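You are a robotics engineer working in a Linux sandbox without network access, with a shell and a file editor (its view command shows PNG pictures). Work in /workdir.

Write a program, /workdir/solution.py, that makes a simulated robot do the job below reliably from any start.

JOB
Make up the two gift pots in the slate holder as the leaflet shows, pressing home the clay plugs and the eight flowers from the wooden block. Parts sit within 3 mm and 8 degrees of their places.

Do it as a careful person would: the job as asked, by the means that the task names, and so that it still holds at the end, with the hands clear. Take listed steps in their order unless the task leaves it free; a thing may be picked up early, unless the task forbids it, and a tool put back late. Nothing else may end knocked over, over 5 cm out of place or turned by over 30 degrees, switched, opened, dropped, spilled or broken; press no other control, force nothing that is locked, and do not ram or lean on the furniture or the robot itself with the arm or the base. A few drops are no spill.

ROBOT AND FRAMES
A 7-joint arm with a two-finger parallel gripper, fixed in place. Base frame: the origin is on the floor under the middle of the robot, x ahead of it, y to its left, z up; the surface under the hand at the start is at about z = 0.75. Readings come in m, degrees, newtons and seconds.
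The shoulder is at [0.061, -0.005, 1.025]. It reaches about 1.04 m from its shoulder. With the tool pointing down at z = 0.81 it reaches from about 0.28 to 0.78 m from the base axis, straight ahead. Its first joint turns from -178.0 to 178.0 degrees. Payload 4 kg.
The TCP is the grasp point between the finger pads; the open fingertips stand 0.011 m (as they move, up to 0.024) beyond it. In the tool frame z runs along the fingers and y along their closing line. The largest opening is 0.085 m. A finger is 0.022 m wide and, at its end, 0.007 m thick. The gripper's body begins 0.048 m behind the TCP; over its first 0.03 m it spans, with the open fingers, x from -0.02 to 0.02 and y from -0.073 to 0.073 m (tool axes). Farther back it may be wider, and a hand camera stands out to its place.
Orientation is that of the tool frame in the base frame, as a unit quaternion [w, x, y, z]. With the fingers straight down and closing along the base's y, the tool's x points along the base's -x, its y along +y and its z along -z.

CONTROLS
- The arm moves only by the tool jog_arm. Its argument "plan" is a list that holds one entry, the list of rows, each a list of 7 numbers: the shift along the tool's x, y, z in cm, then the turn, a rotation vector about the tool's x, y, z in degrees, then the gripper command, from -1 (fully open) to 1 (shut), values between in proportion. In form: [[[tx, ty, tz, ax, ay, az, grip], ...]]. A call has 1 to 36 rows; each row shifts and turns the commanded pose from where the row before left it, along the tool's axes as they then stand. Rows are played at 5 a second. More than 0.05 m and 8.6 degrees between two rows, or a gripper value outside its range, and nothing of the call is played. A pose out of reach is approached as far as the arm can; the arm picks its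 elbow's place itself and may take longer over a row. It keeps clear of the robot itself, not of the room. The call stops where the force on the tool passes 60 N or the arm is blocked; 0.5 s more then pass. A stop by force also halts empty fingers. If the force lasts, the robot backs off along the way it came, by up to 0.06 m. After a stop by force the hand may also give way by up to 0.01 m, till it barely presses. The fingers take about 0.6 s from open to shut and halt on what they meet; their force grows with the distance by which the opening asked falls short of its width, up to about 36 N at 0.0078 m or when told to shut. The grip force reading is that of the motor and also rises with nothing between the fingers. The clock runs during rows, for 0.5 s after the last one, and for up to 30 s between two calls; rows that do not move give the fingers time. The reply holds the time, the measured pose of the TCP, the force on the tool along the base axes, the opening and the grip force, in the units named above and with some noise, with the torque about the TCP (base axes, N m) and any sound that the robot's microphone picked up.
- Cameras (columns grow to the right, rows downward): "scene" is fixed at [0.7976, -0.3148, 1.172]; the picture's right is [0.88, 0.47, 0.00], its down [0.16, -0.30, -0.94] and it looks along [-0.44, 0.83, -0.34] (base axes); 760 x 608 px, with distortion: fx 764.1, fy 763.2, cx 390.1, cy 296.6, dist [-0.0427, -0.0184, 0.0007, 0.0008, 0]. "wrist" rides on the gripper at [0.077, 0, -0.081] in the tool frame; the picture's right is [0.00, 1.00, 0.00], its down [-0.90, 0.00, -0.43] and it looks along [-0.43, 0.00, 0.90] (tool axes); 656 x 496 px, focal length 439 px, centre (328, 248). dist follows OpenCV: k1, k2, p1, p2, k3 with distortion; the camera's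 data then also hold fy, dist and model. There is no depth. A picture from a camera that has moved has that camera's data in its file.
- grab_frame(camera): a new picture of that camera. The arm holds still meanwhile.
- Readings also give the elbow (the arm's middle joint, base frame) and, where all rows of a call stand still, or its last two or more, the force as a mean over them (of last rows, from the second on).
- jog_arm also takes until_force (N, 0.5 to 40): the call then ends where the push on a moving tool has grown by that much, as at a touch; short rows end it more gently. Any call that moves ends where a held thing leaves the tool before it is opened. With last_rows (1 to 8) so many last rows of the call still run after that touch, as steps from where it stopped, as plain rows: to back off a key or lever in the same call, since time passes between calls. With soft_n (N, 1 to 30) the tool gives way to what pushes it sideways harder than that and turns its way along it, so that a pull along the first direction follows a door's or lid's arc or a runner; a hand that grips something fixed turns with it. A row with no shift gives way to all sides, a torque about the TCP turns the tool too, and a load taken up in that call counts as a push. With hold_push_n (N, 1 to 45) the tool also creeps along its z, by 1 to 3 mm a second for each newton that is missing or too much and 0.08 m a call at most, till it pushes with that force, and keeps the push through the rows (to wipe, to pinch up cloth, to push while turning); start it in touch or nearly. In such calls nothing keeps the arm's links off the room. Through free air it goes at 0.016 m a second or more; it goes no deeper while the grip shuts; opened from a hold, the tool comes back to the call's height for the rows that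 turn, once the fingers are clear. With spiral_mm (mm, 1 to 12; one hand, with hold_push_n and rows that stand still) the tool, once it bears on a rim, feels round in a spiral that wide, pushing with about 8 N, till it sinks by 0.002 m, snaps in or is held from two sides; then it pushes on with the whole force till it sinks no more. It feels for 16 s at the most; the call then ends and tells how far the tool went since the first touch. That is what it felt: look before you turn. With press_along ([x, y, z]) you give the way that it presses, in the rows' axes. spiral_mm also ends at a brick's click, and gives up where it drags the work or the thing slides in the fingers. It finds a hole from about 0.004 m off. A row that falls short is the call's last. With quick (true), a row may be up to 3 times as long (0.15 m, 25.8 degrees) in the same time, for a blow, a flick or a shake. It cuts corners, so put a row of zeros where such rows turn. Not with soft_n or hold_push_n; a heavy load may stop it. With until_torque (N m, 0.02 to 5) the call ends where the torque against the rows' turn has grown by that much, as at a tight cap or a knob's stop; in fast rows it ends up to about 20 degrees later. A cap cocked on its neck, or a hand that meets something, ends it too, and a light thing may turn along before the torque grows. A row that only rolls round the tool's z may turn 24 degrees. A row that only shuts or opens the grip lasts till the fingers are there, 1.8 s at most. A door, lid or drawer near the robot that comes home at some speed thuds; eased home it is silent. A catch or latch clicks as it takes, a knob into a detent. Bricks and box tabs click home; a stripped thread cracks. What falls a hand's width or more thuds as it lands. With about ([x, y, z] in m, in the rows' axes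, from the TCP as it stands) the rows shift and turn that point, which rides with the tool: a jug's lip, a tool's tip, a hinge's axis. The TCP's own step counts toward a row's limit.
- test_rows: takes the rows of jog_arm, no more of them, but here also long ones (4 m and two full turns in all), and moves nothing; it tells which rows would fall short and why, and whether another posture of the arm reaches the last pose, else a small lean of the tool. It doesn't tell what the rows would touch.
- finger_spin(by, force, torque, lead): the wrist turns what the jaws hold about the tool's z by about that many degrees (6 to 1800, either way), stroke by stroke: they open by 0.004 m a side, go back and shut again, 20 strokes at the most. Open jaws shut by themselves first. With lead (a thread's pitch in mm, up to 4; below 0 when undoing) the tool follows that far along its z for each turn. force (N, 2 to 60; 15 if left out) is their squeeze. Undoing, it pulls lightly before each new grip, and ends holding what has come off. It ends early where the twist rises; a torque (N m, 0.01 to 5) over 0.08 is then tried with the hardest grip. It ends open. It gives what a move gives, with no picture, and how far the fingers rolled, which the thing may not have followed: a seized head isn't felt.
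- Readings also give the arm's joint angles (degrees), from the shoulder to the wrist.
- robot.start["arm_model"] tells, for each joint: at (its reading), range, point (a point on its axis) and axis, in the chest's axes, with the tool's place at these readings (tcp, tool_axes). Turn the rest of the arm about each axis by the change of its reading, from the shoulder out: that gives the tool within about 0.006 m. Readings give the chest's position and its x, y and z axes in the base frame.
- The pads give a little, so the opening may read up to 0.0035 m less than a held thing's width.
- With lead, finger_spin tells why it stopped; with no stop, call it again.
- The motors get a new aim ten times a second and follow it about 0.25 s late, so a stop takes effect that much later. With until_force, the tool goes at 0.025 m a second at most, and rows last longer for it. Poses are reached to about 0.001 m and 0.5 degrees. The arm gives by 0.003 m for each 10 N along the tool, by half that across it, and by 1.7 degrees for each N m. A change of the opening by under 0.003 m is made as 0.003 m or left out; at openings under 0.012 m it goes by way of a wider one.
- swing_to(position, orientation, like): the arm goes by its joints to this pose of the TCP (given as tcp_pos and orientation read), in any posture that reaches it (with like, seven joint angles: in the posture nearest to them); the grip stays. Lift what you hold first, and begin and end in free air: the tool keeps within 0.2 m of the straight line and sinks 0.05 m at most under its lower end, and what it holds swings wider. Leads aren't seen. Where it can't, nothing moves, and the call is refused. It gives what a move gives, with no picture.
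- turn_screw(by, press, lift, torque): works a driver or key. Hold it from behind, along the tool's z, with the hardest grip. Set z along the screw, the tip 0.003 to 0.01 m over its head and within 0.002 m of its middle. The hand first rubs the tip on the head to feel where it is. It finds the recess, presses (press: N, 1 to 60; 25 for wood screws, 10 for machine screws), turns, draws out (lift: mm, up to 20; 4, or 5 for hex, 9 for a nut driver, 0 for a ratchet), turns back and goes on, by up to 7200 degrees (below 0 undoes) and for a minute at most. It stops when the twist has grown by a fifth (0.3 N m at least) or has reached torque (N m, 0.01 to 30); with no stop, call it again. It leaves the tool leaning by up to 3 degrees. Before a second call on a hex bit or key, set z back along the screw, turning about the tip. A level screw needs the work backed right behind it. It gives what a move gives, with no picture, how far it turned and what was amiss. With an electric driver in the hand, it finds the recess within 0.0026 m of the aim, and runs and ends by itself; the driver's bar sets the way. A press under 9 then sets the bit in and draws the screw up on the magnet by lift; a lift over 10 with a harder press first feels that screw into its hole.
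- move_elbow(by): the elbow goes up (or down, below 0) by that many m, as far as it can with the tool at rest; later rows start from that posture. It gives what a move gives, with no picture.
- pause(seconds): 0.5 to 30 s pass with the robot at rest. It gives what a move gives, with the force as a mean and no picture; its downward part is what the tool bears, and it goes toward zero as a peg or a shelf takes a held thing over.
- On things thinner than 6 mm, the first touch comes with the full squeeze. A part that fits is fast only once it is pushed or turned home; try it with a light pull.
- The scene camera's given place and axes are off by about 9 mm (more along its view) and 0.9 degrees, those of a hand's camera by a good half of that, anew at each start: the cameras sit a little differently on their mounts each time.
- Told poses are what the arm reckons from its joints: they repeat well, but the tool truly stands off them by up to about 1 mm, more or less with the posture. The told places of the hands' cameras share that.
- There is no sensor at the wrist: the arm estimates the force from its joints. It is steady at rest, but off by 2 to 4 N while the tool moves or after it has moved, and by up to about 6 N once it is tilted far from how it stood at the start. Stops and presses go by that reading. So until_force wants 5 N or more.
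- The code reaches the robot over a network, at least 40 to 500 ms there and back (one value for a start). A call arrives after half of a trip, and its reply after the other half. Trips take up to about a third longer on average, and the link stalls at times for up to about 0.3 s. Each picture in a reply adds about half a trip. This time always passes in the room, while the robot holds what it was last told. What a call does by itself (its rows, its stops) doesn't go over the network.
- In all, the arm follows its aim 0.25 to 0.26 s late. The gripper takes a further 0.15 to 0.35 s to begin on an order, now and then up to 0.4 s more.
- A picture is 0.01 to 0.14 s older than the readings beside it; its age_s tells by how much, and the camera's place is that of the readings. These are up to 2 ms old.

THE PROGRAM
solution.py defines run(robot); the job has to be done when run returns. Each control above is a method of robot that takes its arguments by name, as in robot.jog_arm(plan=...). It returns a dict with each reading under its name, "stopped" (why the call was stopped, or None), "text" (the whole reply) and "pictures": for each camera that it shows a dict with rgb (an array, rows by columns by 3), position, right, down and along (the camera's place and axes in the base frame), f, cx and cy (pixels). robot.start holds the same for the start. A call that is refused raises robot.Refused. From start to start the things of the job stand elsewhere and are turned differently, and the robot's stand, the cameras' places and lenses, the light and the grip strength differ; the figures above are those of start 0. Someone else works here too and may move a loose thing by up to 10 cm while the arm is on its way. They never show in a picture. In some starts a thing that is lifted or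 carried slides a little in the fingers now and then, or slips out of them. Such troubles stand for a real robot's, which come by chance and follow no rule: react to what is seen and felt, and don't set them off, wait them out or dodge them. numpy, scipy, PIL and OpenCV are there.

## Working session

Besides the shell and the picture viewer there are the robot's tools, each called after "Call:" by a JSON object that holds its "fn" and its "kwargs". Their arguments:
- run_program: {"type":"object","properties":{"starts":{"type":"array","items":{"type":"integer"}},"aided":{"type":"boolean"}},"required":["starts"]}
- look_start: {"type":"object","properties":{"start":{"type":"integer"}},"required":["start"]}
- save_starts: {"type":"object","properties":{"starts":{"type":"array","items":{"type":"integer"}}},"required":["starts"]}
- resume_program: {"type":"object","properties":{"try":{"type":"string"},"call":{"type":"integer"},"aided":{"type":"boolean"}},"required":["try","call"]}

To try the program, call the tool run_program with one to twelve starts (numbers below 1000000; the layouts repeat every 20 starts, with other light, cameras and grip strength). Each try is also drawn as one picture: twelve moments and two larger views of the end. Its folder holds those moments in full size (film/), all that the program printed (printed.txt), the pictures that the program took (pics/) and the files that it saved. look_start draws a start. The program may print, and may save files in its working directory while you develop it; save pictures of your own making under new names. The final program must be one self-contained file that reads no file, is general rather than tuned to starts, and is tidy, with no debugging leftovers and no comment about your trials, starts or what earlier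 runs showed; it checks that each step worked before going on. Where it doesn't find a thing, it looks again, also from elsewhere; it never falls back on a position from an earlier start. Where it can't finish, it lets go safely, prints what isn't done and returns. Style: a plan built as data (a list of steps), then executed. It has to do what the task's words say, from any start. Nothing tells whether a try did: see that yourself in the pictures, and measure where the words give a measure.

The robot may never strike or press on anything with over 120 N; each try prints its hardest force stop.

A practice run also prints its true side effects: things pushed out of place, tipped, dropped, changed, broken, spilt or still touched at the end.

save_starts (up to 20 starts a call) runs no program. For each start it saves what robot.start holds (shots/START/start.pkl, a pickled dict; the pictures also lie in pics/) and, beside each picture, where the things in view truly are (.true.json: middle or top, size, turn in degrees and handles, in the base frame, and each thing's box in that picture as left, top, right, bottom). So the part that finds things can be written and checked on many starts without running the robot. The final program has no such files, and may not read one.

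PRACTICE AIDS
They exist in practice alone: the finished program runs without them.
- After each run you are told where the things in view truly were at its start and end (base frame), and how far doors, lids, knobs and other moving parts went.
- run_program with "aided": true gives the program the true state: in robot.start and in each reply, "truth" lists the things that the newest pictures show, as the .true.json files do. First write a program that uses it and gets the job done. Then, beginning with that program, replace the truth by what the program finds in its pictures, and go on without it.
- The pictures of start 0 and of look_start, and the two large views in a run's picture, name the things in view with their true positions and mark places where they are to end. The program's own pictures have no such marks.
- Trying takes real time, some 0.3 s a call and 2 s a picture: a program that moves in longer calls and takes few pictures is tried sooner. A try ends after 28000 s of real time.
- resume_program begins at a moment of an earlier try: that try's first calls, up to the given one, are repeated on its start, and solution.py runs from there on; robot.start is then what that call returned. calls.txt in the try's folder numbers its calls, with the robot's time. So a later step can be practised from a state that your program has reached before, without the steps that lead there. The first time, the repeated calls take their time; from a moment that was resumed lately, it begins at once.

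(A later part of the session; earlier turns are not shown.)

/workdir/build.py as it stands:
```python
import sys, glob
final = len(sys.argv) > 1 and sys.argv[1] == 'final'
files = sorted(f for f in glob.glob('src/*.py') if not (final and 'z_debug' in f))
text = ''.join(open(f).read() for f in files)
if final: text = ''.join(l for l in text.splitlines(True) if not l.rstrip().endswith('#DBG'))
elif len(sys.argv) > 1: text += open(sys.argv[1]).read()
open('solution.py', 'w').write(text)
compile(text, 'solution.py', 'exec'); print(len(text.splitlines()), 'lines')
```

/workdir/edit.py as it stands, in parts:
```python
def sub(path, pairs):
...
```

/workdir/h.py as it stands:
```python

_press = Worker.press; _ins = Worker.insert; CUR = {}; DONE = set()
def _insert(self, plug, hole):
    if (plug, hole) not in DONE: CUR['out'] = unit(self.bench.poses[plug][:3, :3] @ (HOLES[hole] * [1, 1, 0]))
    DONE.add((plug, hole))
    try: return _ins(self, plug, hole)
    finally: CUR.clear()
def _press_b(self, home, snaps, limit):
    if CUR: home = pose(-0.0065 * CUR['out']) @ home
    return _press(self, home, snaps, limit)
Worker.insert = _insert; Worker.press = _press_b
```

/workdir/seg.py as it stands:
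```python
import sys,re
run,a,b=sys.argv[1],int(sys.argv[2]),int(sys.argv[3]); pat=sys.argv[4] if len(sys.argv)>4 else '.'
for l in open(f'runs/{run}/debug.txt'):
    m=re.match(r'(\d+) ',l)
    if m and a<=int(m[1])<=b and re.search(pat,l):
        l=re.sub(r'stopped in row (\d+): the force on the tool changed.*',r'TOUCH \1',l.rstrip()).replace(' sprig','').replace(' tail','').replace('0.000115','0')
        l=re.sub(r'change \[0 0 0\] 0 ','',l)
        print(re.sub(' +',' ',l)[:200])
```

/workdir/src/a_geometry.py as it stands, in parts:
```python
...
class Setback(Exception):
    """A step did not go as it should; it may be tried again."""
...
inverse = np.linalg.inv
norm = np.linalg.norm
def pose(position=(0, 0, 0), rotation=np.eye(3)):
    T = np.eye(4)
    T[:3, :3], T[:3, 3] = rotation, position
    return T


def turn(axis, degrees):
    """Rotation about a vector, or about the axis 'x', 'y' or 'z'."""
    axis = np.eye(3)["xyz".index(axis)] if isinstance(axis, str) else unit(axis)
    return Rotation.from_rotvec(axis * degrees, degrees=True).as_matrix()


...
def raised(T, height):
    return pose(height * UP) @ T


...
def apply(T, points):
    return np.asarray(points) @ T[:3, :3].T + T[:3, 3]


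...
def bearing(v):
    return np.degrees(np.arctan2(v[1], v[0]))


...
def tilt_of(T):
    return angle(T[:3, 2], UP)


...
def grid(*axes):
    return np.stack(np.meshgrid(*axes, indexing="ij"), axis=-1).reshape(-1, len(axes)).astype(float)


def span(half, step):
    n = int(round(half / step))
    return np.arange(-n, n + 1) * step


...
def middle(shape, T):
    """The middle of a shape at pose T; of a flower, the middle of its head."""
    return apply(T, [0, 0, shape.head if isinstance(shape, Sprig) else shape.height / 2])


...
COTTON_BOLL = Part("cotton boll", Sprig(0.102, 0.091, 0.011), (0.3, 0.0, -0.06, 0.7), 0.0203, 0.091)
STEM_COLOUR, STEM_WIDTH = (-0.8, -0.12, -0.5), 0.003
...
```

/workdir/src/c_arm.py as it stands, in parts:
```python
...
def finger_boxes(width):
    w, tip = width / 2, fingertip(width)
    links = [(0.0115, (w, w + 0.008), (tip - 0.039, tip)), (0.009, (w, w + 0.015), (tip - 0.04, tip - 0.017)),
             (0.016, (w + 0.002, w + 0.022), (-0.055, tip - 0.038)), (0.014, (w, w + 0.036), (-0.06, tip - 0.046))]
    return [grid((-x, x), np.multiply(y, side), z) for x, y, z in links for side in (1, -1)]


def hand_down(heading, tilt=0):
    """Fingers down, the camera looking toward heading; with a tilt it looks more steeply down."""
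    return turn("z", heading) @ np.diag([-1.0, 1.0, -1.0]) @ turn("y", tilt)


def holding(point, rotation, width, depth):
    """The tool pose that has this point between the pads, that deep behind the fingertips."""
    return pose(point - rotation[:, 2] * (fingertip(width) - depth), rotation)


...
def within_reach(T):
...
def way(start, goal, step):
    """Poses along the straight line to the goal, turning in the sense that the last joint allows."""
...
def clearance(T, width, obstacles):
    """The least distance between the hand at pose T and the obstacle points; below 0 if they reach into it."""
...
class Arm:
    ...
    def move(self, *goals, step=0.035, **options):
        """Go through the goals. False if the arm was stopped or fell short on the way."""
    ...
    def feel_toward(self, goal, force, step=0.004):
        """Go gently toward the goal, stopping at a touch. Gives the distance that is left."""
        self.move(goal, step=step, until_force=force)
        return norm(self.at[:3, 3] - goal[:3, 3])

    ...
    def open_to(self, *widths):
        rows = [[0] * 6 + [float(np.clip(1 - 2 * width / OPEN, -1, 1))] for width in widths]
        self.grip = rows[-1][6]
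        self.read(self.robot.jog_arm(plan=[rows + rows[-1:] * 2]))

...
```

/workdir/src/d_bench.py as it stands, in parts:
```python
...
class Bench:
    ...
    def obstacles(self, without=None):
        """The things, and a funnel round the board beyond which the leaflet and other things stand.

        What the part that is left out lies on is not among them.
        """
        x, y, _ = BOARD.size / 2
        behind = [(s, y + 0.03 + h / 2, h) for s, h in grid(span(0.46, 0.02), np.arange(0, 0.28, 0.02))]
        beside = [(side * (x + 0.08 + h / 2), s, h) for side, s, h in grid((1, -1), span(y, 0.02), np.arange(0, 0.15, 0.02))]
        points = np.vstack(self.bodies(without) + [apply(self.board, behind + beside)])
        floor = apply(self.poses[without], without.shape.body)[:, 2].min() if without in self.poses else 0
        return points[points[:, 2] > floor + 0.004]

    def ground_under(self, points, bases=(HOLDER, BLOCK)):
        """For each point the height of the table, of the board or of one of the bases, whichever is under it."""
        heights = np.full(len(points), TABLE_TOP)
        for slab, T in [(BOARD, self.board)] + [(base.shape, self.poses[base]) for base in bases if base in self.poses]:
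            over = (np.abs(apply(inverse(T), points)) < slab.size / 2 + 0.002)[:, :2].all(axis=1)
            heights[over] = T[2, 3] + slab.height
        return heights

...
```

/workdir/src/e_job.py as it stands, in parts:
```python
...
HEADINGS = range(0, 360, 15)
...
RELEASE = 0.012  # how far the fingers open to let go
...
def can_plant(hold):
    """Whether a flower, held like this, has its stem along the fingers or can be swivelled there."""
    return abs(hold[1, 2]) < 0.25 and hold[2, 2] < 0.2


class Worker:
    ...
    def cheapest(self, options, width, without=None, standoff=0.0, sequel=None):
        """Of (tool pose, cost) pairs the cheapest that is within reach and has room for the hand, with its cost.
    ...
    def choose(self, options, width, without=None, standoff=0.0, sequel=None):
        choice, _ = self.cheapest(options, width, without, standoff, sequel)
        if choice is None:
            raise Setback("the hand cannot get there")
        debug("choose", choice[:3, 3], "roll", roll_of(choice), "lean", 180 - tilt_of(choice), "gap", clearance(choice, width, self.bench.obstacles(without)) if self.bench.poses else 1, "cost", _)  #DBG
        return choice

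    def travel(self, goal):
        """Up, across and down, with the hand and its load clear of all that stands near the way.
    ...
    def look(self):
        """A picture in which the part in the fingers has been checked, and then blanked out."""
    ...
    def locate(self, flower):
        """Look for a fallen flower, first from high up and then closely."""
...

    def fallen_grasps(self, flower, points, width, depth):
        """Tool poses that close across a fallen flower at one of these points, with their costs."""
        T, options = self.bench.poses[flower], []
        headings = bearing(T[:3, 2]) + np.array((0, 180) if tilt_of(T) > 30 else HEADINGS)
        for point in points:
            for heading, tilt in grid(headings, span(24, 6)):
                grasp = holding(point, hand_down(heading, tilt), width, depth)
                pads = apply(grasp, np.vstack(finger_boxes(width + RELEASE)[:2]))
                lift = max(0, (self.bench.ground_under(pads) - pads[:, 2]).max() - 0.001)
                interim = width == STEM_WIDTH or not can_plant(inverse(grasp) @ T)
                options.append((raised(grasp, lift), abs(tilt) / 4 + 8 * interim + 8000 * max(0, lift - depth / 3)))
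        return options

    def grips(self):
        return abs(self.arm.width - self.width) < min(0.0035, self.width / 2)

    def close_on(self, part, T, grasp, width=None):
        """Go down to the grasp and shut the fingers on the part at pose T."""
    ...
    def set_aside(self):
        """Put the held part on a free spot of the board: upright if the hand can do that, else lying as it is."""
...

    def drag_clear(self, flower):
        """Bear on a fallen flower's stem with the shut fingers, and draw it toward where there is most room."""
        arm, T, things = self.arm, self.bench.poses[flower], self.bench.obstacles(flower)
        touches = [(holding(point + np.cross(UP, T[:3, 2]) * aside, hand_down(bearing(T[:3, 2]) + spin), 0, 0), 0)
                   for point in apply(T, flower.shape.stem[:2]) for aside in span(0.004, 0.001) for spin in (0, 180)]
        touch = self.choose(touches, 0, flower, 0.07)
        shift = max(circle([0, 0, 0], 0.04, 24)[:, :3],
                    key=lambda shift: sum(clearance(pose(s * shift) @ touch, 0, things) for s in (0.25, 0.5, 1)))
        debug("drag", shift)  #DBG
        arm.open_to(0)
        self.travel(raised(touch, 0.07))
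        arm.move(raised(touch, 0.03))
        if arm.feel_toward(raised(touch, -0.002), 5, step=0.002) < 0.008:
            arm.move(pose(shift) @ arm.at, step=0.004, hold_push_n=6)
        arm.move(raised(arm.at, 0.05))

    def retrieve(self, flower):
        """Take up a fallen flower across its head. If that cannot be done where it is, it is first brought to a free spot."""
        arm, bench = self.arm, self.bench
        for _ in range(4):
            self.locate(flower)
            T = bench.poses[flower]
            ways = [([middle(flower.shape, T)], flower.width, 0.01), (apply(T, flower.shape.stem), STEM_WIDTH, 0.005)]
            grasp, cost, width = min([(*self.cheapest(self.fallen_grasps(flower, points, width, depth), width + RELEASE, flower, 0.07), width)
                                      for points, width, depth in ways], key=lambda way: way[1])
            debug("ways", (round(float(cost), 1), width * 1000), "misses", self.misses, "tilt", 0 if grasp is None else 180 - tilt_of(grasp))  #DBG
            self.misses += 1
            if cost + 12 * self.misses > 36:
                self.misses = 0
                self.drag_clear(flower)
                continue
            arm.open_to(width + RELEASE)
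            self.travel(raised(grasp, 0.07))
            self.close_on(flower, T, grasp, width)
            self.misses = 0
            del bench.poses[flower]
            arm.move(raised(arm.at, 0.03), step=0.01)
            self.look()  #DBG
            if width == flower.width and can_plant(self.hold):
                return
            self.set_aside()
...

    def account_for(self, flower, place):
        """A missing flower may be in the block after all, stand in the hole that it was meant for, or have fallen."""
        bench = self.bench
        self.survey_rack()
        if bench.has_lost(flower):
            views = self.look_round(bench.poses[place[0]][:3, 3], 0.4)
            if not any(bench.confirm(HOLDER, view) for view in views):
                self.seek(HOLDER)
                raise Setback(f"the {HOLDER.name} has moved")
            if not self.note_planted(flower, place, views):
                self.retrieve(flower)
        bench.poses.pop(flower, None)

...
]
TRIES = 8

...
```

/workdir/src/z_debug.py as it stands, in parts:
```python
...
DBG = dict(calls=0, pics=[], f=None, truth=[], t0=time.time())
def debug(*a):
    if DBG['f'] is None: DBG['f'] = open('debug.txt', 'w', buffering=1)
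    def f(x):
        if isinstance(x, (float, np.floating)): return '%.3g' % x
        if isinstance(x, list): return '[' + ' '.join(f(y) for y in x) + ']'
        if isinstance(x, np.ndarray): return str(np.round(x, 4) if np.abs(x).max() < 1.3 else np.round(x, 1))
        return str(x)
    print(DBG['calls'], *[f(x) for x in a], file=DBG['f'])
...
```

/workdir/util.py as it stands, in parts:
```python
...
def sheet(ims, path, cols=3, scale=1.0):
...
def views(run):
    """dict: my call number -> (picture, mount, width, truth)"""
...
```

```bash
cd /workdir && cat src/c_arm.py; cat src/z_debug.py; cat hook_drop2.py
```

```text
# ---------------------------------------------------------------- the arm

SHOULDER = np.array([0.06, 0.0, 1.025])
UPPER_ARM, FOREARM, HAND_LENGTH = 0.4208, 0.3143, 0.3095
OPEN = 0.085
HAND_BOXES = [grid(*sides) for sides in (
    [(-0.02, 0.02), (-0.073, 0.073), (-0.1, -0.048)], [(-0.058, 0.04), (-0.04, 0.04), (-0.3, -0.08)],
    [(0.04, 0.1), (-0.025, 0.025), (-0.13, -0.077)], [(0.03, 0.082), (-0.048, 0.048), (-0.17, -0.133)])]


def fingertip(width):
    """How far the fingers reach beyond the TCP at this opening."""
    return np.sqrt(0.057 ** 2 - (width / 2 - 0.0062) ** 2) - 0.0325


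def finger_boxes(width):
    w, tip = width / 2, fingertip(width)
    links = [(0.0115, (w, w + 0.008), (tip - 0.039, tip)), (0.009, (w, w + 0.015), (tip - 0.04, tip - 0.017)),
             (0.016, (w + 0.002, w + 0.022), (-0.055, tip - 0.038)), (0.014, (w, w + 0.036), (-0.06, tip - 0.046))]
    return [grid((-x, x), np.multiply(y, side), z) for x, y, z in links for side in (1, -1)]


def hand_down(heading, tilt=0):
    """Fingers down, the camera looking toward heading; with a tilt it looks more steeply down."""
    return turn("z", heading) @ np.diag([-1.0, 1.0, -1.0]) @ turn("y", tilt)


def holding(point, rotation, width, depth):
    """The tool pose that has this point between the pads, that deep behind the fingertips."""
    return pose(point - rotation[:, 2] * (fingertip(width) - depth), rotation)


def backed(T, distance):
    return T @ pose([0, 0, -distance])


def azimuth(T):
    return bearing(T[:3, 3] - SHOULDER)


def roll_of(T):
    """About the angle of the last joint at this tool pose."""
    return wrap(bearing(T[:3, 1]) + 90 - azimuth(T))


def within_reach(T):
    wrist = apply(T, [0, 0, -HAND_LENGTH]) - SHOULDER
    d = norm(wrist)
    if not (0.28 < d < 0.722 and norm(wrist[:2]) > 0.15 and norm(T[:2, 3]) > 0.2 and abs(roll_of(T)) < 145):
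        return False
    bend = np.degrees(np.arccos((d ** 2 + FOREARM ** 2 - UPPER_ARM ** 2) / (2 * d * FOREARM)))
    return angle(turn(np.cross(UP, wrist), bend) @ wrist, T[:3, 2]) < 110


def drawn_in(T):
    """Pose T, brought level toward the robot as far as it takes to be within reach."""
    inward = unit((SHOULDER - T[:3, 3]) * [1, 1, 0])
    return next(filter(within_reach, (pose(d * inward) @ T for d in np.arange(0, 0.15, 0.01))), T)


def way(start, goal, step):
    """Poses along the straight line to the goal, turning in the sense that the last joint allows."""
    shift = goal[:3, 3] - start[:3, 3]
    swing = roll_of(goal) - roll_of(start) + wrap(azimuth(goal) - azimuth(start))
    lean = Rotation.from_matrix((turn("z", swing) @ start[:3, :3]).T @ goal[:3, :3]).as_rotvec(degrees=True)
    n = int(np.ceil(max(1, norm(shift) / step - 1e-6, (abs(swing) + norm(lean)) / 8)))
    return [pose(start[:3, 3] + s * shift, turn("z", s * swing) @ start[:3, :3] @ turn(lean, s * norm(lean)))
            for s in np.arange(1, n + 1) / n]


def clearance(T, width, obstacles):
    """The least distance between the hand at pose T and the obstacle points; below 0 if they reach into it."""
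    q = apply(inverse(T), obstacles[norm(obstacles[:, :2] - T[:2, 3], axis=1) < 0.25])
    boxes = finger_boxes(width) + HAND_BOXES
    gaps = [apply(T, np.vstack(boxes[2:]))[:, 2].min() - BOARD_TOP]
    for box in boxes:
        out = np.maximum(box.min(axis=0) - q, q - box.max(axis=0))
        gaps.append((norm(np.maximum(out, 0), axis=1) + np.minimum(out.max(axis=1), 0)).min(initial=1))
    return min(gaps)


class Arm:
    """Moves the tool between poses, works the fingers and takes pictures."""

    def __init__(self, robot):
        self.robot, self.grip, self.mount, self.snaps = robot, -1.0, TOLD_MOUNT, 0
        self.read(robot.start)

    def read(self, reply):
        w, x, y, z = reply["orientation"]
        self.at = pose(reply["tcp_pos"], Rotation.from_quat([x, y, z, w]).as_matrix())
        self.reply, self.width = reply, reply["gripper_width"]
        self.push = reply.get("mean force", reply["wrist_force"])[2]
        self.snaps += "snap" in reply["text"] or "click" in reply["text"]
        debug_reply(self)  #DBG

    def row(self, start, goal):
        S = inverse(start) @ goal
        return np.r_[S[:3, 3] * 100, Rotation.from_matrix(S[:3, :3]).as_rotvec(degrees=True), self.grip].tolist()

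    def move(self, *goals, step=0.035, **options):
        """Go through the goals. False if the arm was stopped or fell short on the way."""
        path = [self.at] + [T for a, b in zip((self.at,) + goals, goals) for T in way(a, b, step)]
        path += [] if options else path[-1:] * 2
        for i in range(0, len(path) - 1, 36):
            leg = path[i:i + 37]
            self.read(self.robot.jog_arm(plan=[list(map(self.row, leg, leg[1:]))], **options))
            if self.reply["stopped"] or not alike(self.at, leg[-1], 0.012):
                return False
        return True

    def met_something(self):
        """Whether the last move was stopped, other than by the arm's keeping clear of the robot."""
        return bool(self.reply["stopped"]) and "robot's body" not in self.reply["stopped"]

    def is_twisted(self):
        """Whether the upper arm or the wrist has turned over, which leaves the joints too little room."""
        _, _, upper_arm, _, forearm, wrist, _ = self.reply["joint angles"]
        return abs(upper_arm) > 70 or abs(forearm) > 90 and wrist < 0

    def swing_to(self, goal):
        """Go by the joints to the goal, arriving with the elbow up and the wrist untwisted."""
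        x, y, z, w = Rotation.from_matrix(goal[:3, :3]).as_quat().tolist()
        like = [float(azimuth(goal)), 15, 0, 60, 0, 90, float(roll_of(goal))]
        with suppress(self.robot.Refused):
            self.read(self.robot.swing_to(position=goal[:3, 3].tolist(), orientation=[w, x, y, z], like=like))

    def feel_toward(self, goal, force, step=0.004):
        """Go gently toward the goal, stopping at a touch. Gives the distance that is left."""
        self.move(goal, step=step, until_force=force)
        return norm(self.at[:3, 3] - goal[:3, 3])

    def centre_on(self, goal):
        """The arm comes to rest a little off its aim: correct that along the line on which the fingers close."""
        for _ in range(4):
            off = apply(inverse(self.at), goal[:3, 3])[1]
            debug("centre", off * 1000)  #DBG
            if abs(off) < 0.0006:
                break
            self.move(self.at @ pose([0, off, 0]))

    def open_to(self, *widths):
        rows = [[0] * 6 + [float(np.clip(1 - 2 * width / OPEN, -1, 1))] for width in widths]
        self.grip = rows[-1][6]
        self.read(self.robot.jog_arm(plan=[rows + rows[-1:] * 2]))

    def squeeze(self, width, fully):
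        """Close in short steps: a flower's head breaks if the fingers come fast or press with their whole force."""
        self.open_to(*(width + 0.0042 - 0.0032 * np.arange(4)), *[0] * fully)

    def picture(self):
        reply = self.robot.grab_frame(camera="wrist")
        debug_picture(self, reply)  #DBG
        return reply["pictures"]["wrist"]

    def look(self):
        view = View(self.picture(), self.at[:3, 3], self.mount)
        return view.without([apply(view.tool, box) for box in finger_boxes(self.width)])

    def calibrate(self):
        """Find the camera's true mount, turning the hand till the fingers stand out well."""
        picture = self.robot.start["pictures"]["wrist"]
        for _ in range(5):
            self.mount, score = true_mount(picture)
            debug("mount", score, self.mount[:3, 3] - TOLD_MOUNT[:3, 3])  #DBG
            if score > 0.6:
                return
            self.move(turned(self.at, self.at[:3, 3], turn("z", -np.sign(roll_of(self.at)) * 40)))
            picture = self.picture()
        raise Setback("the camera does not show the fingers")

    def raise_elbow(self):
        if 40 < abs(self.reply["joint angles"][2]) < 90:
            with suppress(self.robot.Refused):
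                self.read(self.robot.move_elbow(by=0.2))


import pickle, time
np.set_printoptions(precision=4, suppress=True, linewidth=200)
DBG = dict(calls=0, pics=[], f=None, truth=[], t0=time.time())
def debug(*a):
    if DBG['f'] is None: DBG['f'] = open('debug.txt', 'w', buffering=1)
    def f(x):
        if isinstance(x, (float, np.floating)): return '%.3g' % x
        if isinstance(x, list): return '[' + ' '.join(f(y) for y in x) + ']'
        if isinstance(x, np.ndarray): return str(np.round(x, 4) if np.abs(x).max() < 1.3 else np.round(x, 1))
        return str(x)
    print(DBG['calls'], *[f(x) for x in a], file=DBG['f'])
def debug_reply(arm):
    r = arm.reply
    if r is not arm.robot.start: DBG['calls'] += 1
    extra = [l[:170] for l in r['text'].split('\n') if not l.startswith(('t:', 'tcp_pos', 'orientation', 'wrist_', 'gripper_', 'joint', 'elbow', 'chest', 'mean force', 'truth'))]
    debug('  jog', '%.0f' % r['t'], np.round(arm.at[:3, 3] * 1000, 1), 'F', np.round(r['wrist_force'], 1).tolist(), 'w', arm.width * 1000, 'g', r['gripper_force'], 'J', np.round(r['joint angles'][2:]).astype(int), *extra)
def debug_picture(arm, reply):
    DBG['calls'] += 1; DBG['truth'] = reply.get('truth') or []; DBG['recent'] = (DBG.get('recent', []) + [DBG['truth']])[-3:]
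    with open('views.pkl', 'ab') as f: pickle.dump((DBG['calls'], arm.mount, arm.width, DBG['truth'], arm.at[:3, 3]), f)
def near_truth(part, c):
    key = {'slate holder': 'slate', 'flower block': 'flower block', 'white pot': 'white gift', 'blue pot': 'blue gift', 'green plug': 'green clay', 'brown plug': 'brown clay'}.get(part.name, 'wired ' + part.name)
    ts = [t for t in (DBG['truth'] if part not in FLOWERS else sum(DBG.get('recent', []), [])) if t['name'].startswith(key)]
    return min(ts, key=lambda t: norm(c - t['centre'])) if ts else None
def centre(shape, T): return apply(T, [0, 0, shape.height / 2])
def debug_fit(bench, part, T, score, view):
    c = centre(part.shape, T); t = near_truth(part, c)
    debug('fit', part.name, c, 'yaw %.1f tilt %.1f' % (yaw_of(T), tilt_of(T)), 'score', score, *(('err', np.round((c - t['centre']) * 1000, 1).tolist(), wrap(yaw_of(T) - t['yaw'], 60), t['tilt']) if t else ()))
def debug_tip(view, olive, guess, tip, gain):
    debug('tip', guess, tip - guess, 'gain', gain)
def debug_hold(w, H):
    p = w.held; c = centre(p.shape, w.arm.at @ H); t = near_truth(p, c)
    debug('hold', p.name, np.round(H[:3, 3] * 1000, 1).tolist(), 'change', np.round((H[:3, 3] - w.hold[:3, 3]) * 1000, 1).tolist(), angle(H[:3, 2], w.hold[:3, 2]),
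          *(('truth in hand', np.round(apply(inverse(w.arm.at), t['centre']) * 1000, 1).tolist(), 'mine', np.round(centre(p.shape, H) * 1000, 1).tolist(), 'tilt', t['tilt']) if t else ()))

ALL = {p.name: p for p in (HOLDER, BLOCK, WHITE_POT, BLUE_POT, GREEN_PLUG, BROWN_PLUG, *FLOWERS)}
def debug_state(w, name):
    b = w.bench; L = lambda a: None if a is None else np.array(a).tolist()
    S = dict(call=DBG['calls'], step=name, mount=L(w.arm.mount), grip=w.arm.grip, board=L(b.board), grey=L(b.grey), poses={p.name: L(T) for p, T in b.poses.items()},
             seated={p.name: s for p, s in b.seated.items()}, rack={h: f.name for h, f in b.rack.items()}, planted={(p.name, h): f.name for (p, h), f in b.planted.items()},
             held=w.held and w.held.name, hold=L(w.hold))
    with open('states.txt', 'a') as f: print(repr(S), file=f)
def resumed(robot, S):
    w = Worker(robot); b = w.bench; A = lambda a: None if a is None else np.array(a)
    w.arm.mount, w.arm.grip, b.board, b.grey = A(S['mount']), S['grip'], A(S['board']), A(S['grey'])
    b.poses = {ALL[p]: A(T) for p, T in S['poses'].items()}; b.seated = {ALL[p]: s for p, s in S['seated'].items()}
    b.rack = {h: ALL[f] for h, f in S['rack'].items()}; b.planted = {(ALL[p], h): ALL[f] for (p, h), f in S['planted'].items()}
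    w.held, w.hold = ALL.get(S['held']), A(S['hold']); w.width = w.held.width if w.held else 0; DBG['calls'] = S['call']
    return w, PLAN[[s[0] for s in PLAN].index(S['step']):]

_sight = Worker.sight_stem; _dropped = set(); _rng = None; _step = [0]
def _sight_drop(self, near):
    if _step[0] not in _dropped:
        _dropped.add(_step[0])
        s = _rng.uniform(0.1, 1.0)
        p = (1 - s) * self.arm.at[:3, 3] + s * near[:3, 3] + _rng.normal(0, 0.025, 3)
        self.travel(pose([*p[:2], 1.0], self.arm.at[:3, :3]))
        debug('PRACTICE DROP at', p)
        self.arm.open_to(0.04); self.arm.open_to(0.006)
        self.check_grip()
    return _sight(self, near)
Worker.sight_stem = _sight_drop
TRIES = 6
def run(robot):
    global _rng
    _rng = np.random.default_rng(int(abs(robot.start['tcp_pos'][0]) * 1e4) + int(robot.start['pictures']['wrist']['f'] * 100))
    worker = Worker(robot); bad = []
    for i, step in enumerate(PLAN[:-2]):
        _step[0] = i
        if not carry_out(worker, *step):
            bad.append(step[0])
            if i < 10: break
            FLOWERS[step[2][0]] -= 1
            if worker.held: carry_out(worker, 'aside', Worker.set_aside, ())
            worker.bench.poses.pop(step[2][0], None)
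    carry_out(worker, "clear the hand", Worker.finish, ())
    print("Not done:", bad)
_print = print
def print(*a, **k):
    if 'slipped' not in str(a[0]) or k: _print(*a, **k)
```

```bash
cd /workdir && python3 seg.py 060_start148 425 432 | cut -c1-220; echo; python3 seg.py 060_start148 531 538 | cut -c1-220; echo;  python3 seg.py 060_start148 550 557 | cut -c1-220; echo;  python3 seg.py 060_start148 569 576 | cut -c1-220; echo;  python3 seg.py 060_start148 695 702 | cut -c1-220
```

```text
425 fit bunny [0.5387 0.2537 0.7631] yaw -32.6 tilt 83.7 score 0.769 err [1.7 -0.3 0.1] 7.43 85
425 ways (204.3, 13.299999999999999) misses 0 tilt 0
425 choose [0.5359 0.2565 0.7873] roll 24.3 lean 0 gap -0.00182 cost 34.7
425 drag [-0.0346 0.02 0. ]
426 jog 969 [563.5 195.6 925.2] F [0.1 1.8 -1.1] w 0 g 19 J [-17 106 6 26 5]
427 jog 973 [535.9 257.2 857.6] F [0.3 1.3 -0.7] w 0 g 18.9 J [-18 82 14 58 14]
428 jog 974 [535.7 256.6 817.9] F [0.7 0.1 0.1] w 0 g 19.3 J [-17 84 16 52 12]
429 jog 978 [535.9 256.1 802. ] F [1.6 0 2.2] w 0 g 18.8 J [-16 84 16 50 12] TOUCH 11
430 jog 979 [536. 256.3 851.8] F [-0.3 1 0.5] w 0 g 18.5 J [-18 82 15 57 13]
431 jog 982 [536.2 256.2 852. ] F [1.2 1.1 -0.4] w 85 g 0 J [-18 82 14 57 14]
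431 choose [0.4802 0.3041 1.073 ] roll 9.11 lean 25 gap 0.186 cost 0.123
432 jog 986 [ 479. 304.7 1072. ] F [0.8 1.2 -1.6] w 85 g 0 J [-24 93 3 50 8]

531 fit bunny [0.5392 0.2542 0.7631] yaw -35.7 tilt 86.3 score 0.815 err [2.2 0.2 0.1] 4.29 85
531 ways (212.2, 3.0) misses 0 tilt 0
531 choose [0.5364 0.2571 0.7873] roll 23 lean 0 gap -0.00191 cost 35
531 drag [0. 0.04 0. ]
532 jog 1215 [564.4 195.8 924.3] F [0.8 1.6 -1.6] w 0 g 20.9 J [-14 106 4 25 7]
533 jog 1219 [535.8 257.5 857.4] F [1.4 0.3 0] w 0 g 21.3 J [-15 82 12 57 14]
534 jog 1221 [536.3 256.9 817. ] F [-0.2 0 0.5] w 0 g 21.1 J [-14 83 13 52 13]
535 jog 1225 [536.1 256.8 789.9] F [0.7 1 1.6] w 0 g 21.3 J [-14 84 13 49 13] TOUCH 16
536 jog 1228 [536.3 296.3 788. ] F [-2.7 -1.3 5.7] w 0 g 20.6 J [-13 80 13 52 10]
537 jog 1230 [535.8 296.3 835.9] F [0.4 3.2 0.2] w 0 g 21.2 J [-14 78 12 57 11]
538 jog 1232 [536.1 296.1 836.2] F [1.3 2 1.7] w 85 g 0 J [-14 78 12 57 11]
538 choose [0.4798 0.305 1.073 ] roll 9 lean 25 gap 0.185 cost 0.0978

550 fit bunny [0.5378 0.2896 0.7628] yaw -50.4 tilt 84.8 score 0.927 err [0.8 -0.4 -0.2] -4.39 85
550 ways (34.5, 13.299999999999999) misses 0 tilt 0
550 choose [0.5403 0.2864 0.787 ] roll 0.28 lean 0 gap 0.00314 cost 5.37
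550 drag [-0.0346 -0.02 0. ]
551 jog 1261 [566.1 233.4 923.7] F [0.4 1.3 -0.3] w 0 g 21.4 J [-17 103 13 26 -5]
552 jog 1265 [540. 286.7 857.7] F [0.1 0.8 0.2] w 0 g 22 J [-17 77 13 60 -9]
553 jog 1266 [541.1 286.4 816.8] F [0.2 2.1 1] w 0 g 21.4 J [-16 79 14 55 -10]
554 jog 1271 [541.1 285.8 789.4] F [-0.1 0.8 0.4] w 0 g 22.1 J [-15 80 15 51 -11] TOUCH 16
555 jog 1274 [508.6 268.2 783.1] F [2.2 4 5.9] w 0 g 17.4 J [-14 90 15 45 -12]
556 jog 1275 [506.3 266.5 829.2] F [-1.2 0.8 1.1] w 0 g 21.7 J [-16 88 14 51 -11]
557 jog 1278 [506.3 266.4 829.1] F [-1.1 0.8 1.1] w 85 g 0.2 J [-16 88 14 51 -11]
557 choose [0.4611 0.3487 1.073 ] roll 4 lean 25 gap 0.171 cost 0.0381

569 fit bunny [0.5338 0.2943 0.7626] yaw -48.9 tilt 85.3 score 0.916 err [0.8 0.3 -0.4] 4.08 85
569 ways (37.1, 13.299999999999999) misses 0 tilt 0
569 choose [0.5364 0.2913 0.7868] roll 2.78 lean 0 gap 0.00287 cost 5.91
569 drag [-0.02 -0.0346 0. ]
570 jog 1307 [563.1 238. 924.3] F [-0.3 1.8 -1.3] w 0 g 22 J [-23 103 20 27 -12]
571 jog 1310 [536.2 292.1 856.8] F [-0.1 0.5 -0.5] w 0 g 22.1 J [-22 77 19 61 -11]
572 jog 1312 [536.5 291.3 816.6] F [-0.8 1.9 0.2] w 0 g 21.7 J [-22 79 19 55 -11]
573 jog 1316 [536.4 291.4 789.9] F [1 0.5 0.6] w 0 g 21.3 J [-20 80 20 52 -12] TOUCH 16
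574 jog 1319 [518.3 260.3 783.2] F [3 5.3 7.3] w 0 g 17 J [-20 89 21 46 -12]
575 jog 1321 [516.8 256.9 828.6] F [-0.8 0 0.3] w 0 g 21.7 J [-21 87 19 52 -10]
575 SETBACK the bunny cannot be taken by its head
576 jog 1323 [516.7 257. 828.4] F [-0.8 0 0.3] w 19.9 g 0.1 J [-21 87 19 52 -10]

695 fit bunny [0.5299 0.3005 0.7622] yaw -42.5 tilt 86.4 score 0.91 err [0.9 0.5 -0.8] 16.5 85
695 ways (253.0, 3.0) misses 0 tilt 24
695 choose [0.533 0.298 0.7864] roll 11.5 lean 0 gap -0.00157 cost 34
695 drag [-0. -0.04 0. ]
696 jog 1599 [558.8 247. 924.3] F [1.4 1.9 -1.6] w 0 g 21.7 J [-20 103 18 27 -11]
697 jog 1602 [532.5 298.1 855.9] F [0.2 -0.2 -0.3] w 0 g 21.9 J [-24 77 20 61 -3]
698 jog 1604 [533.2 298. 816.7] F [0 0.5 -0.1] w 0 g 22.2 J [-23 79 21 56 -4]
699 jog 1608 [533.5 297.5 790.2] F [-0.2 0.3 1.5] w 0 g 21.5 J [-22 80 21 53 -4] TOUCH 17
700 jog 1611 [533.7 259.7 782.9] F [-0.4 3.9 4.4] w 0 g 17.2 J [-22 85 22 49 -1]
701 jog 1613 [533.3 258.4 830.2] F [-0.8 0 -0.2] w 0 g 22.1 J [-24 83 20 55 0]
702 jog 1615 [533. 258.1 829.9] F [-1.1 0.1 0.5] w 85 g 0 J [-24 83 20 55 0]
702 choose [0.4569 0.353 1.073 ] roll 3.35 lean 25 gap 0.171 cost 0.0753
```

```bash
cd /workdir && cat mkexp.py t_fail.py; for s in 145 146 147 148 149 150; do echo "== $s"; cat runs/058_start$s/printed.txt | sort | uniq -c | cut -c1-170; done
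```

```text
"""mkexp.py run call nsteps [hookfile]: exp.py that resumes the program from a step's beginning"""
import sys,os
run,call,n=sys.argv[1],int(sys.argv[2]),int(sys.argv[3])
S=[l for l in open(f'runs/{run}/states.txt') if eval(l)['call']==call][-1]
hook=open(sys.argv[4]).read() if len(sys.argv)>4 else ''
open('exp.py','w').write(hook+f'''
def run(robot):
    worker, steps = resumed(robot, {S.strip()})
    steps = steps[:{n}]
    while steps and carry_out(worker, *steps[0]):
        steps.pop(0)
    carry_out(worker, "clear the hand", Worker.finish, ())
    print("Not done:", [s[0] for s in steps])
''')
os.system('python3 build.py exp.py')
import sys,re
from util import *
ims=[]
for run in sorted(r[5:] for a in sys.argv[1:] for r in glob.glob(f'runs/{a}*')):
    L=open(f'runs/{run}/debug.txt').read().split('\n'); V=views(run); last=None
    for i,l in enumerate(L):
        if re.search('SETBACK (the fingers did not get|something is in the way to) the (bunny|stat|cott|straw)',l):
            j=max(k for k in range(i) if ' ways ' in L[k] or '=====' in L[k])
            if '=====' in L[j]: print(run[-3:],l[:60],'not fallen'); continue
            n=int(L[j].split()[0]); fit=re.sub(r' yaw \S+| score \S+','',L[j-1]); c=fit.split('[')[1].split(']')[0]
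            jog=[x for x in L[j:i] if ' jog ' in x]
            print(run[-3:],n,re.sub(' +',' ',fit.split(' ',2)[2].replace(' sprig','').replace(' tail','')),'|',' '.join(re.findall(r'\(([-\d.inf]+),',L[j])),'t',L[j].split()[-1][:4],'|',l.split()[2][:4],'w0',jog[0].split(' w ')[1].split()[0],'w',jog[-1].split(' w ')[1].split()[0],'z',jog[-1].split(']')[0].split()[-1])
            p=np.array(c.split(),float)
            if last is None or np.linalg.norm(p-last)>0.012:
                pic=V[n][0]; q=np.column_stack([pic[k] for k in ('right','down','along')]).T@(p-pic['position']); u,v=(q[:2]/q[2]*pic['f']+[pic['cx'],pic['cy']]).astype(int)
                im=np.pad(pic['rgb'],((130,130),(130,130),(0,0)))[v:v+260,u:u+260].copy(); cv2.putText(im,f'{run[-3:]} {n}',(5,20),0,0.6,(255,0,0),2); ims.append(im)
            last=p
sheet(ims[:24],'v/a.png',6,1.1)
== 145
      1 Not done: []
      1 bunny tail into the green plug, back right: the bunny tail does not stand in its hole
== 146
      1 Not done: ['statice into the brown plug, front', 'statice into the brown plug, back left']
      1 bunny tail into the green plug, back right: the bunny tail stood askew in its hole
      1 statice into the brown plug, back left: the fingers did not get the statice sprig
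      1 statice into the brown plug, front: the fingers did not get the statice sprig
== 147
      1 Not done: ['bunny tail into the green plug, back right', 'cotton boll into the green plug, middle']
      2 bunny tail into the green plug, back left: the fingers did not get the bunny tail
      3 bunny tail into the green plug, back right: something is in the way to the bunny tail
      2 bunny tail into the green plug, back right: the fingers did not get the bunny tail
      1 bunny tail into the green plug, front: the bunny tail stood askew in its hole
      1 bunny tail into the green plug, front: the fingers did not get the bunny tail
      1 bunny tail into the green plug, front: the stem of the bunny tail did not hang as it should
      1 cotton boll into the green plug, middle: something is in the way to the cotton boll
      4 cotton boll into the green plug, middle: the fingers did not get the cotton boll
      1 statice into the brown plug, back left: the statice sprig is not to be seen
      1 statice into the brown plug, back right: the statice sprig stood askew in its hole
      1 straw flower into the brown plug, middle: the straw flower stood askew in its hole
== 148
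      1 Not done: ['bunny tail into the green plug, back left', 'statice into the brown plug, front']
      2 bunny tail into the green plug, back left: the fingers did not get the bunny tail
      2 bunny tail into the green plug, front: the fingers did not get the bunny tail
      1 statice into the brown plug, front: the fingers did not get the statice sprig
      1 straw flower into the brown plug, middle: the stem of the straw flower did not hang as it should
== 149
      1 Not done: ['bunny tail into the green plug, back left', 'statice into the brown plug, back right']
      1 bunny tail into the green plug, back left: the arm was stopped on its way
      4 bunny tail into the green plug, back left: the board's edge is out of reach
      5 statice into the brown plug, back right: the fingers did not get the statice sprig
== 150
      1 Not done: []
```

```bash
cd /workdir && grep -n "rack" runs/059_start147/debug.txt | head; python3 -c "
from util import *
import re
V=views('059_start147'); ks=sorted(V.keys())
n=[int(l.split()[0]) for l in open('runs/059_start147/debug.txt') if ' rack ' in l][0]
ims=[]
for k in [k for k in ks if k<=n][-3:]:
    im=V[k][0]['rgb'].copy(); cv2.putText(im,str(k),(5,20),0,0.6,(255,0,0),2); ims.append(im)
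sheet(ims,'v/a.png',3,0.9)
"
```

```text
16:501 rack [cot sta sta str sta cot]
count differs 38 39
```

View /workdir/v/a.png

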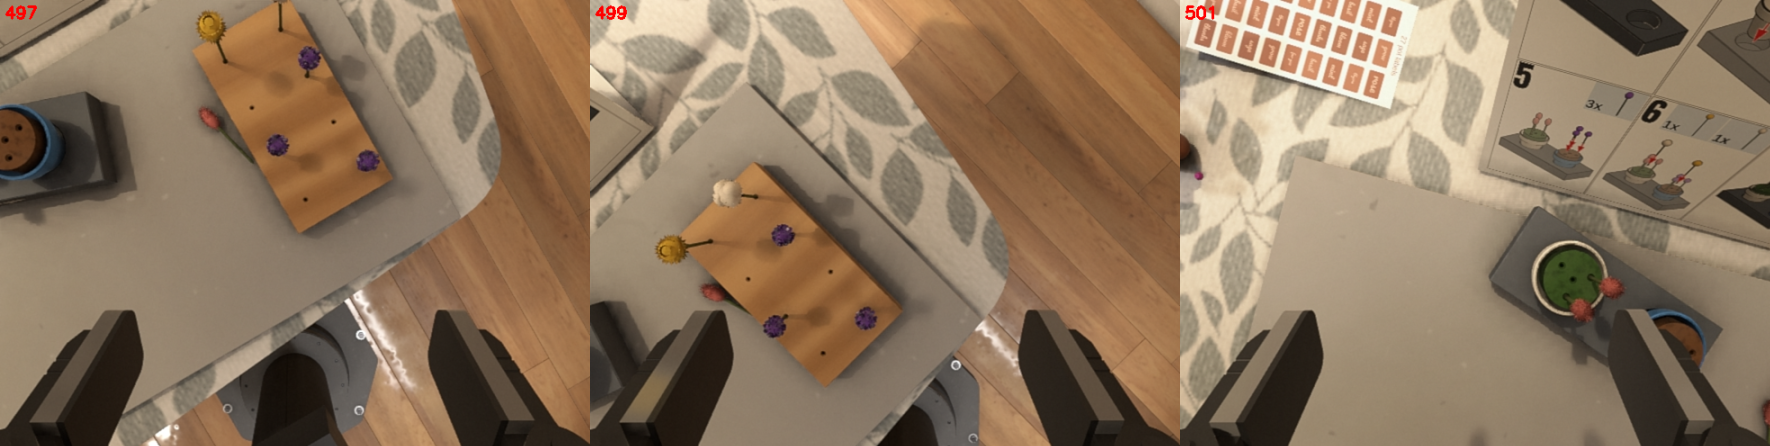

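```bash
cd /workdir && grep -n -A14 "def read_rack" old/src9/d_bench.py; grep -n -A12 "def survey_rack" old/src9/e_job.py; grep -n "COTTON_BOLL = " old/src9/a_geometry.py; cat t_rack2.py | head -40; cat src/b_vision.py | sed -n 1,75p
```

```text
216:    def read_rack(self, view):
217-        """Note which flower stands in which hole of the block."""
218-        self.rack = {}
219-        for hole in range(len(RACK)):
220-            (flower, share), = best([(f, self.has_colour(f, self.in_rack(hole), [view])) for f in FLOWERS], 1)
221-            if share > 0.6:
222-                self.rack[hole] = flower
223-        debug("rack", [f.name[:3] for f in self.rack.values()])  #DBG
224-
225-
226-def best(scored, n):
227-    return sorted(scored, key=lambda pair: -pair[1])[:n]
176:    def survey_rack(self):
177-        for _ in range(3):
178-            view = self.look_from(self.above(self.bench.poses[BLOCK][:3, 3], 0.4))
179-            if self.bench.confirm(BLOCK, view):
180-                return self.bench.read_rack(view)
181-            self.seek(BLOCK)
182-        raise Setback("the flower block does not stay in sight")
183-
184-    def face_holder(self):
185-        """The holder's front is the side with the lettering; left and right are as seen from there."""
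186-        bench = self.bench
187-        for sideways in (0, 0.1, -0.1):
188-            for _ in range(2):
278:COTTON_BOLL = Part("cotton boll", Sprig(0.102, 0.091, 0.011), (0.3, 0.0, -0.06, 0.7), 0.0203, 0.091, 84)
import sys,glob,re,numpy as np,pickle
import solution as S
from util import *
from solution import *
S.debug=lambda *a:None; S.debug_fit=lambda *a:None
rows=pickle.load(open('v/rack.pkl','rb')); out=[]
def vec(s): return np.array([float(x) for x in re.search(r'\[(.*?)\]',s).group(1).split()])
cache={}
for run,n0,n1,ey in rows:
    if run not in cache:
        states=[eval(l) for l in open(f'runs/{run}/states.txt')]
        cache={run:(views(run),open(f'runs/{run}/debug.txt').read().split('\n'),states)}
    V,L,states=cache[run]
    st=[s for s in states if s['call']<=n0][-1]
    b=Bench(); b.board=np.array(st['board']); b.grey=np.array(st['grey'])
    b.poses={ALL[p]:np.array(T) for p,T in st['poses'].items()}; b.rack={h:ALL[f] for h,f in st['rack'].items()}
    p,mount,w,tr=V[n0]; v0=View(p,mount); v0=v0.without([apply(v0.tool,box) for box in finger_boxes(w)])
    ok=b.confirm(BLOCK,v0); T0=b.poses[BLOCK].copy()
    jog=[m for m in L if m.startswith(f'{n1-2} ') and 'jog' in m][0]; tcp=vec(jog)/1000
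    jog2=[m for m in L if m.startswith(f'{n1-3} ') and 'jog' in m][0]; tcp2=vec(jog2)/1000
    hole=min(b.rack,key=lambda h:norm((b.in_rack(h)[:3,3]-tcp)[:2])); fl=b.rack[hole]; H0=b.in_rack(hole)
    p,mount,w,tr=V[n1]; v=View(p,mount); v=v.without([apply(v.tool,box) for box in finger_boxes(w)])
    hold=inverse(v.tool)@raised(H0,0.028)
    vv=b.past_flowers(v.without([apply(v.tool@hold,h) for h in fl.shape.hulls]))
    T1,sc=b.closer(BLOCK,T0,[vv],0); b.poses[BLOCK]=T1; H1=b.in_rack(hole)
    y=v.tool[:3,1]
    hold[1,3]=0
    tip,head=apply(v.tool@hold,[0*UP,fl.waist*UP]); px=stem_tip(v,head,tip)
    d=np.nan if px is None else (px-v.project(tip))[0]*norm(tip-v.camera[:3,3])/v.f*1000
    after=min((t for t in tr if t['name'].startswith('wired')),key=lambda t:norm((t['centre']-tcp)[:2]))
    r=((tcp2-H0[:3,3])@y*1000,(tcp-H0[:3,3])@y*1000,(tcp-H1[:3,3])@y*1000,d,ey,after['tilt'],sc,norm(T1[:3,3]-T0[:3,3])*1000,(T1[2,3]-T0[2,3])*1000)
    out.append(r); print(run,n0,fl.name[:3],np.round(r,2).tolist(),flush=True)
np.save('v/rack2.npy',out); out=np.array(out); out=out[~np.isnan(out).any(axis=1)]
print(out.mean(0).round(2),out.std(0).round(2)); print(np.corrcoef(out[:,:5].T).round(2))


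# ---------------------------------------------------------------- pictures

TOLD_MOUNT = pose([0.077, 0, -0.081], turn("y", -25.59) @ turn("z", 90))  # the wrist camera in the tool frame
STANDING = (0.004, 0.004, 0.002, 0.003, 0.003, 0.1)  # how far a fit may move a pose: x, y, z, and turns about them
LOOSE = (0.004, 0.004, 0.003, 0.08, 0.08, 0.2)


def sample(image, uv):
    flat = np.asarray(uv, np.float32).reshape(-1, 2)
    padded = np.zeros((len(flat) // 1024 * 1024 + 1024, 2), np.float32)
    padded[:len(flat)] = np.clip(flat, -9, 9999)
    values = cv2.remap(image, padded.reshape(-1, 1024, 2), None, cv2.INTER_LINEAR)
    return values.reshape(len(padded), -1)[:len(flat)].reshape(np.shape(uv)[:-1] + image.shape[2:])


def blurred(image, sigma):
    return cv2.GaussianBlur(np.float32(image), (0, 0), sigma)


class View:
    """A picture of the wrist camera, taken with the TCP at this place and the camera on this mount."""

    def __init__(self, picture, tcp, mount):
        axes = np.column_stack([picture[k] for k in ("right", "down", "along")])
        self.tool = pose(tcp, axes @ TOLD_MOUNT[:3, :3].T)
        self.camera = self.tool @ mount
        self.f, self.centre = picture["f"], np.array([picture["cx"], picture["cy"]]) - 0.5
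        self.rgb = np.float32(picture["rgb"])
        self.smooth = blurred(self.rgb, 1.0)
        self.tone = blurred(np.sqrt(self.rgb), 0.7)
        self.clear = np.pad(np.ones(np.array(self.rgb.shape[:2]) - 8, np.uint8), 4)
        self.grains = {}

    def without(self, hulls):
        """The same view, taking no notice of the pixels that each set of points encloses."""
        view = copy.copy(self)
        view.clear, view.grains = self.clear.copy(), {}
        for points in hulls:
            if apply(inverse(self.camera), points)[:, 2].min() > 0.005:
                cv2.fillConvexPoly(view.clear, cv2.convexHull(self.project(points).astype(np.int32)), 0)
        return view

    def project(self, points):
        q = (points - self.camera[:3, 3]) @ self.camera[:3, :3]
        return q[..., :2] / np.maximum(q[..., 2:], 1e-3) * self.f + self.centre

    def ray(self, uv):
        return self.camera[:3, :3] @ unit(np.r_[uv - self.centre, self.f])

    def shows(self, uv):
        return sample(self.clear, uv) > 0

    def eye(self, T):
        return apply(inverse(T), self.camera[:3, 3])

    def trace(self, edges, T):
        """Edge points of a shape at pose T: their places, their pixels and their normals in the picture."""
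        P = apply(T, edges[:, :3])
        uv = self.project(P)
        t = unit(self.project(P + 1e-4 * edges[:, 3:] @ T[:3, :3].T) - uv)
        return P, uv, np.c_[t[:, 1], -t[:, 0]]

    def grain(self, blur):
        """For each pixel the direction of its edge (as a doubled angle), and whether the pixel counts."""
        if blur not in self.grains:
            gx, gy = (cv2.Sobel(self.tone, -1, *d, scale=1 / 8) for d in ((1, 0), (0, 1)))
            xx, yy, xy = (gx * gx).sum(axis=2), (gy * gy).sum(axis=2), (gx * gy).sum(axis=2)
            field = blurred(np.dstack([xx - yy, 2 * xy]) / (xx + yy + 0.03)[..., None], blur)
            self.grains[blur] = np.dstack([field * self.clear[..., None], self.clear])
        return self.grains[blur]

    def roughness(self):
        light = blurred(self.tone.sum(axis=2), 1.2)
```

```bash
cd /workdir && cat > e.py <<'EOF'
from edit import sub
sub('src/d_bench.py', [
('''        """Note which flower stands in which hole of the block."""''',
 '''        """Note which flower stands in which hole of the block. Cotton is much like the board, so all views must show it."""'''),
('''            if share > 0.6:
                self.rack[hole] = flower
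        debug("rack", [f.name[:3] for f in self.rack.values()])  #DBG''',
'''            debug("share", hole, flower.name[:3], share)  #DBG
            if share > (0.8 if flower is COTTON_BOLL else 0.6):
                self.rack[hole] = flower
        debug("rack", [f.name[:3] for f in self.rack.values()])  #DBG'''),
('''        """The things, and a funnel round the board beyond which the leaflet and other things stand.

        What the part that is left out lies on is not among them.
        """''',
'''        """Points on the things, and on a funnel round the board beyond which the leaflet and other things stand.

        One part can be left out, and with it whatever it lies on.
        """'''),
])
sub('src/e_job.py', [
(('    def fallen_grasps(self', '    def grips(self):'),
'''    def fallen_grasps(self, flower, T, points, width, depth):
        """Tool poses that close across a flower that has fallen to pose T, at one of these points, with their costs."""
        headings, options = bearing(T[:3, 2]) + np.array((0, 180) if tilt_of(T) > 30 else HEADINGS), []
        for point in points:
            for heading, tilt in grid(headings, span(24, 6)):
                grasp = holding(point, hand_down(heading, tilt), width, depth)
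                pads = apply(grasp, np.vstack(finger_boxes(width + RELEASE)[:2]))
                lift = max(0, (self.bench.ground_under(pads) - pads[:, 2]).max() - 0.001)
                interim = width == STEM_WIDTH or not can_plant(inverse(grasp) @ T)
                options.append((raised(grasp, lift), abs(tilt) / 4 + 8 * interim + 8000 * max(0, lift - depth / 3)))
        return options

    def best_fallen_grasp(self, flower, T):
        """The best way to take a flower that has fallen to pose T, by its head or its stem: tool pose, cost and opening."""
        ways = []
        for points, width, depth in (([middle(flower.shape, T)], flower.width, 0.01), (apply(T, flower.shape.stem), STEM_WIDTH, 0.005)):
            ways.append((*self.cheapest(self.fallen_grasps(flower, T, points, width, depth), width + RELEASE, flower, 0.07), width))
        return min(ways, key=lambda way: way[1])

'''),
(('    def drag_clear(self', '    def account_for(self'),
'''    def drag_clear(self, flower):
        """Bear on a fallen flower's stem with the shut fingers, and draw it lengthwise to where it can be grasped."""
        arm, T, things = self.arm, self.bench.poses[flower], self.bench.obstacles(flower)
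        lie = turn("z", bearing(T[:3, 2]))
        touches = [(holding(apply(T, flower.shape.stem[0]) + aside * lie[:, 1], hand_down(bearing(T[:3, 2]) + spin), 0, 0), 0)
                   for aside in span(0.007, 0.001) for spin in (90, -90)]
        touch = self.choose(touches, 0, flower, 0.07)

        def price(shift):
            end = pose(shift) @ touch
            if not within_reach(end) or self.bench.ground_under(end[None, :3, 3]) != self.bench.ground_under(touch[None, :3, 3]):
                return np.inf
            gap = min(clearance(S, 0, things) for S in way(touch, end, 0.015))
            return self.best_fallen_grasp(flower, pose(shift) @ T)[1] + 100 * norm(shift) + 10000 * max(0, -gap)

        shift = min(grid((-0.12, -0.08, -0.04, 0.04, 0.08, 0.12), span(0.02, 0.02), [0]) @ lie.T, key=price)
        debug("drag", shift @ lie, price(shift), "aside", (touch[:3, 3] - T[:3, 3]) @ lie[:, 1])  #DBG
        arm.open_to(0)
        self.travel(raised(touch, 0.07))
        arm.move(raised(touch, 0.03))
        if arm.feel_toward(raised(touch, -0.002), 5, step=0.002) < 0.008:
            arm.move(pose(shift) @ arm.at, step=0.004, hold_push_n=6)
        arm.move(raised(arm.at, 0.05))

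    def retrieve(self, flower):
        """Take up a fallen flower across its head. If that cannot be done where it is, it is first brought to a free spot."""
        arm, bench, dragged = self.arm, self.bench, False
        for _ in range(4):
            self.locate(flower)
            grasp, cost, width = self.best_fallen_grasp(flower, bench.poses[flower])
            debug("ways", (round(float(cost), 1), width * 1000), "misses", self.misses, "tilt", 0 if grasp is None else 180 - tilt_of(grasp))  #DBG
            self.misses += 1
            dragged = cost + 12 * self.misses > (56 if dragged else 36)
            if dragged:
                self.misses = 0
                self.drag_clear(flower)
                continue
            arm.open_to(width + RELEASE)
            self.travel(raised(grasp, 0.07))
            self.close_on(flower, bench.poses[flower], grasp, width)
            self.misses = 0
            del bench.poses[flower]
            arm.move(raised(arm.at, 0.03), step=0.01)
            self.look()  #DBG
            if width == flower.width and can_plant(self.hold):
                return
            self.set_aside()
        raise Setback(f"the {flower.name} cannot be taken by its head")

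'''),
])
EOF
python3 e.py && sed -i 's/^TRIES = 8/TRIES = 8/' src/e_job.py && cat edit.py && echo "TRIES=2" > h.py && python3 mkexp.py 058_start148 398 1 h.py
```

```text
def sub(path, pairs):
    s=open(path).read()
    for a,b in pairs:
        if isinstance(a,tuple):
            i=s.index(a[0]); j=s.index(a[1],i) if a[1] else len(s); s=s[:i]+b+s[j:]
        else:
            assert s.count(a)==1,(a,s.count(a)); s=s.replace(a,b)
    open(path,'w').write(s)
1726 lines
```

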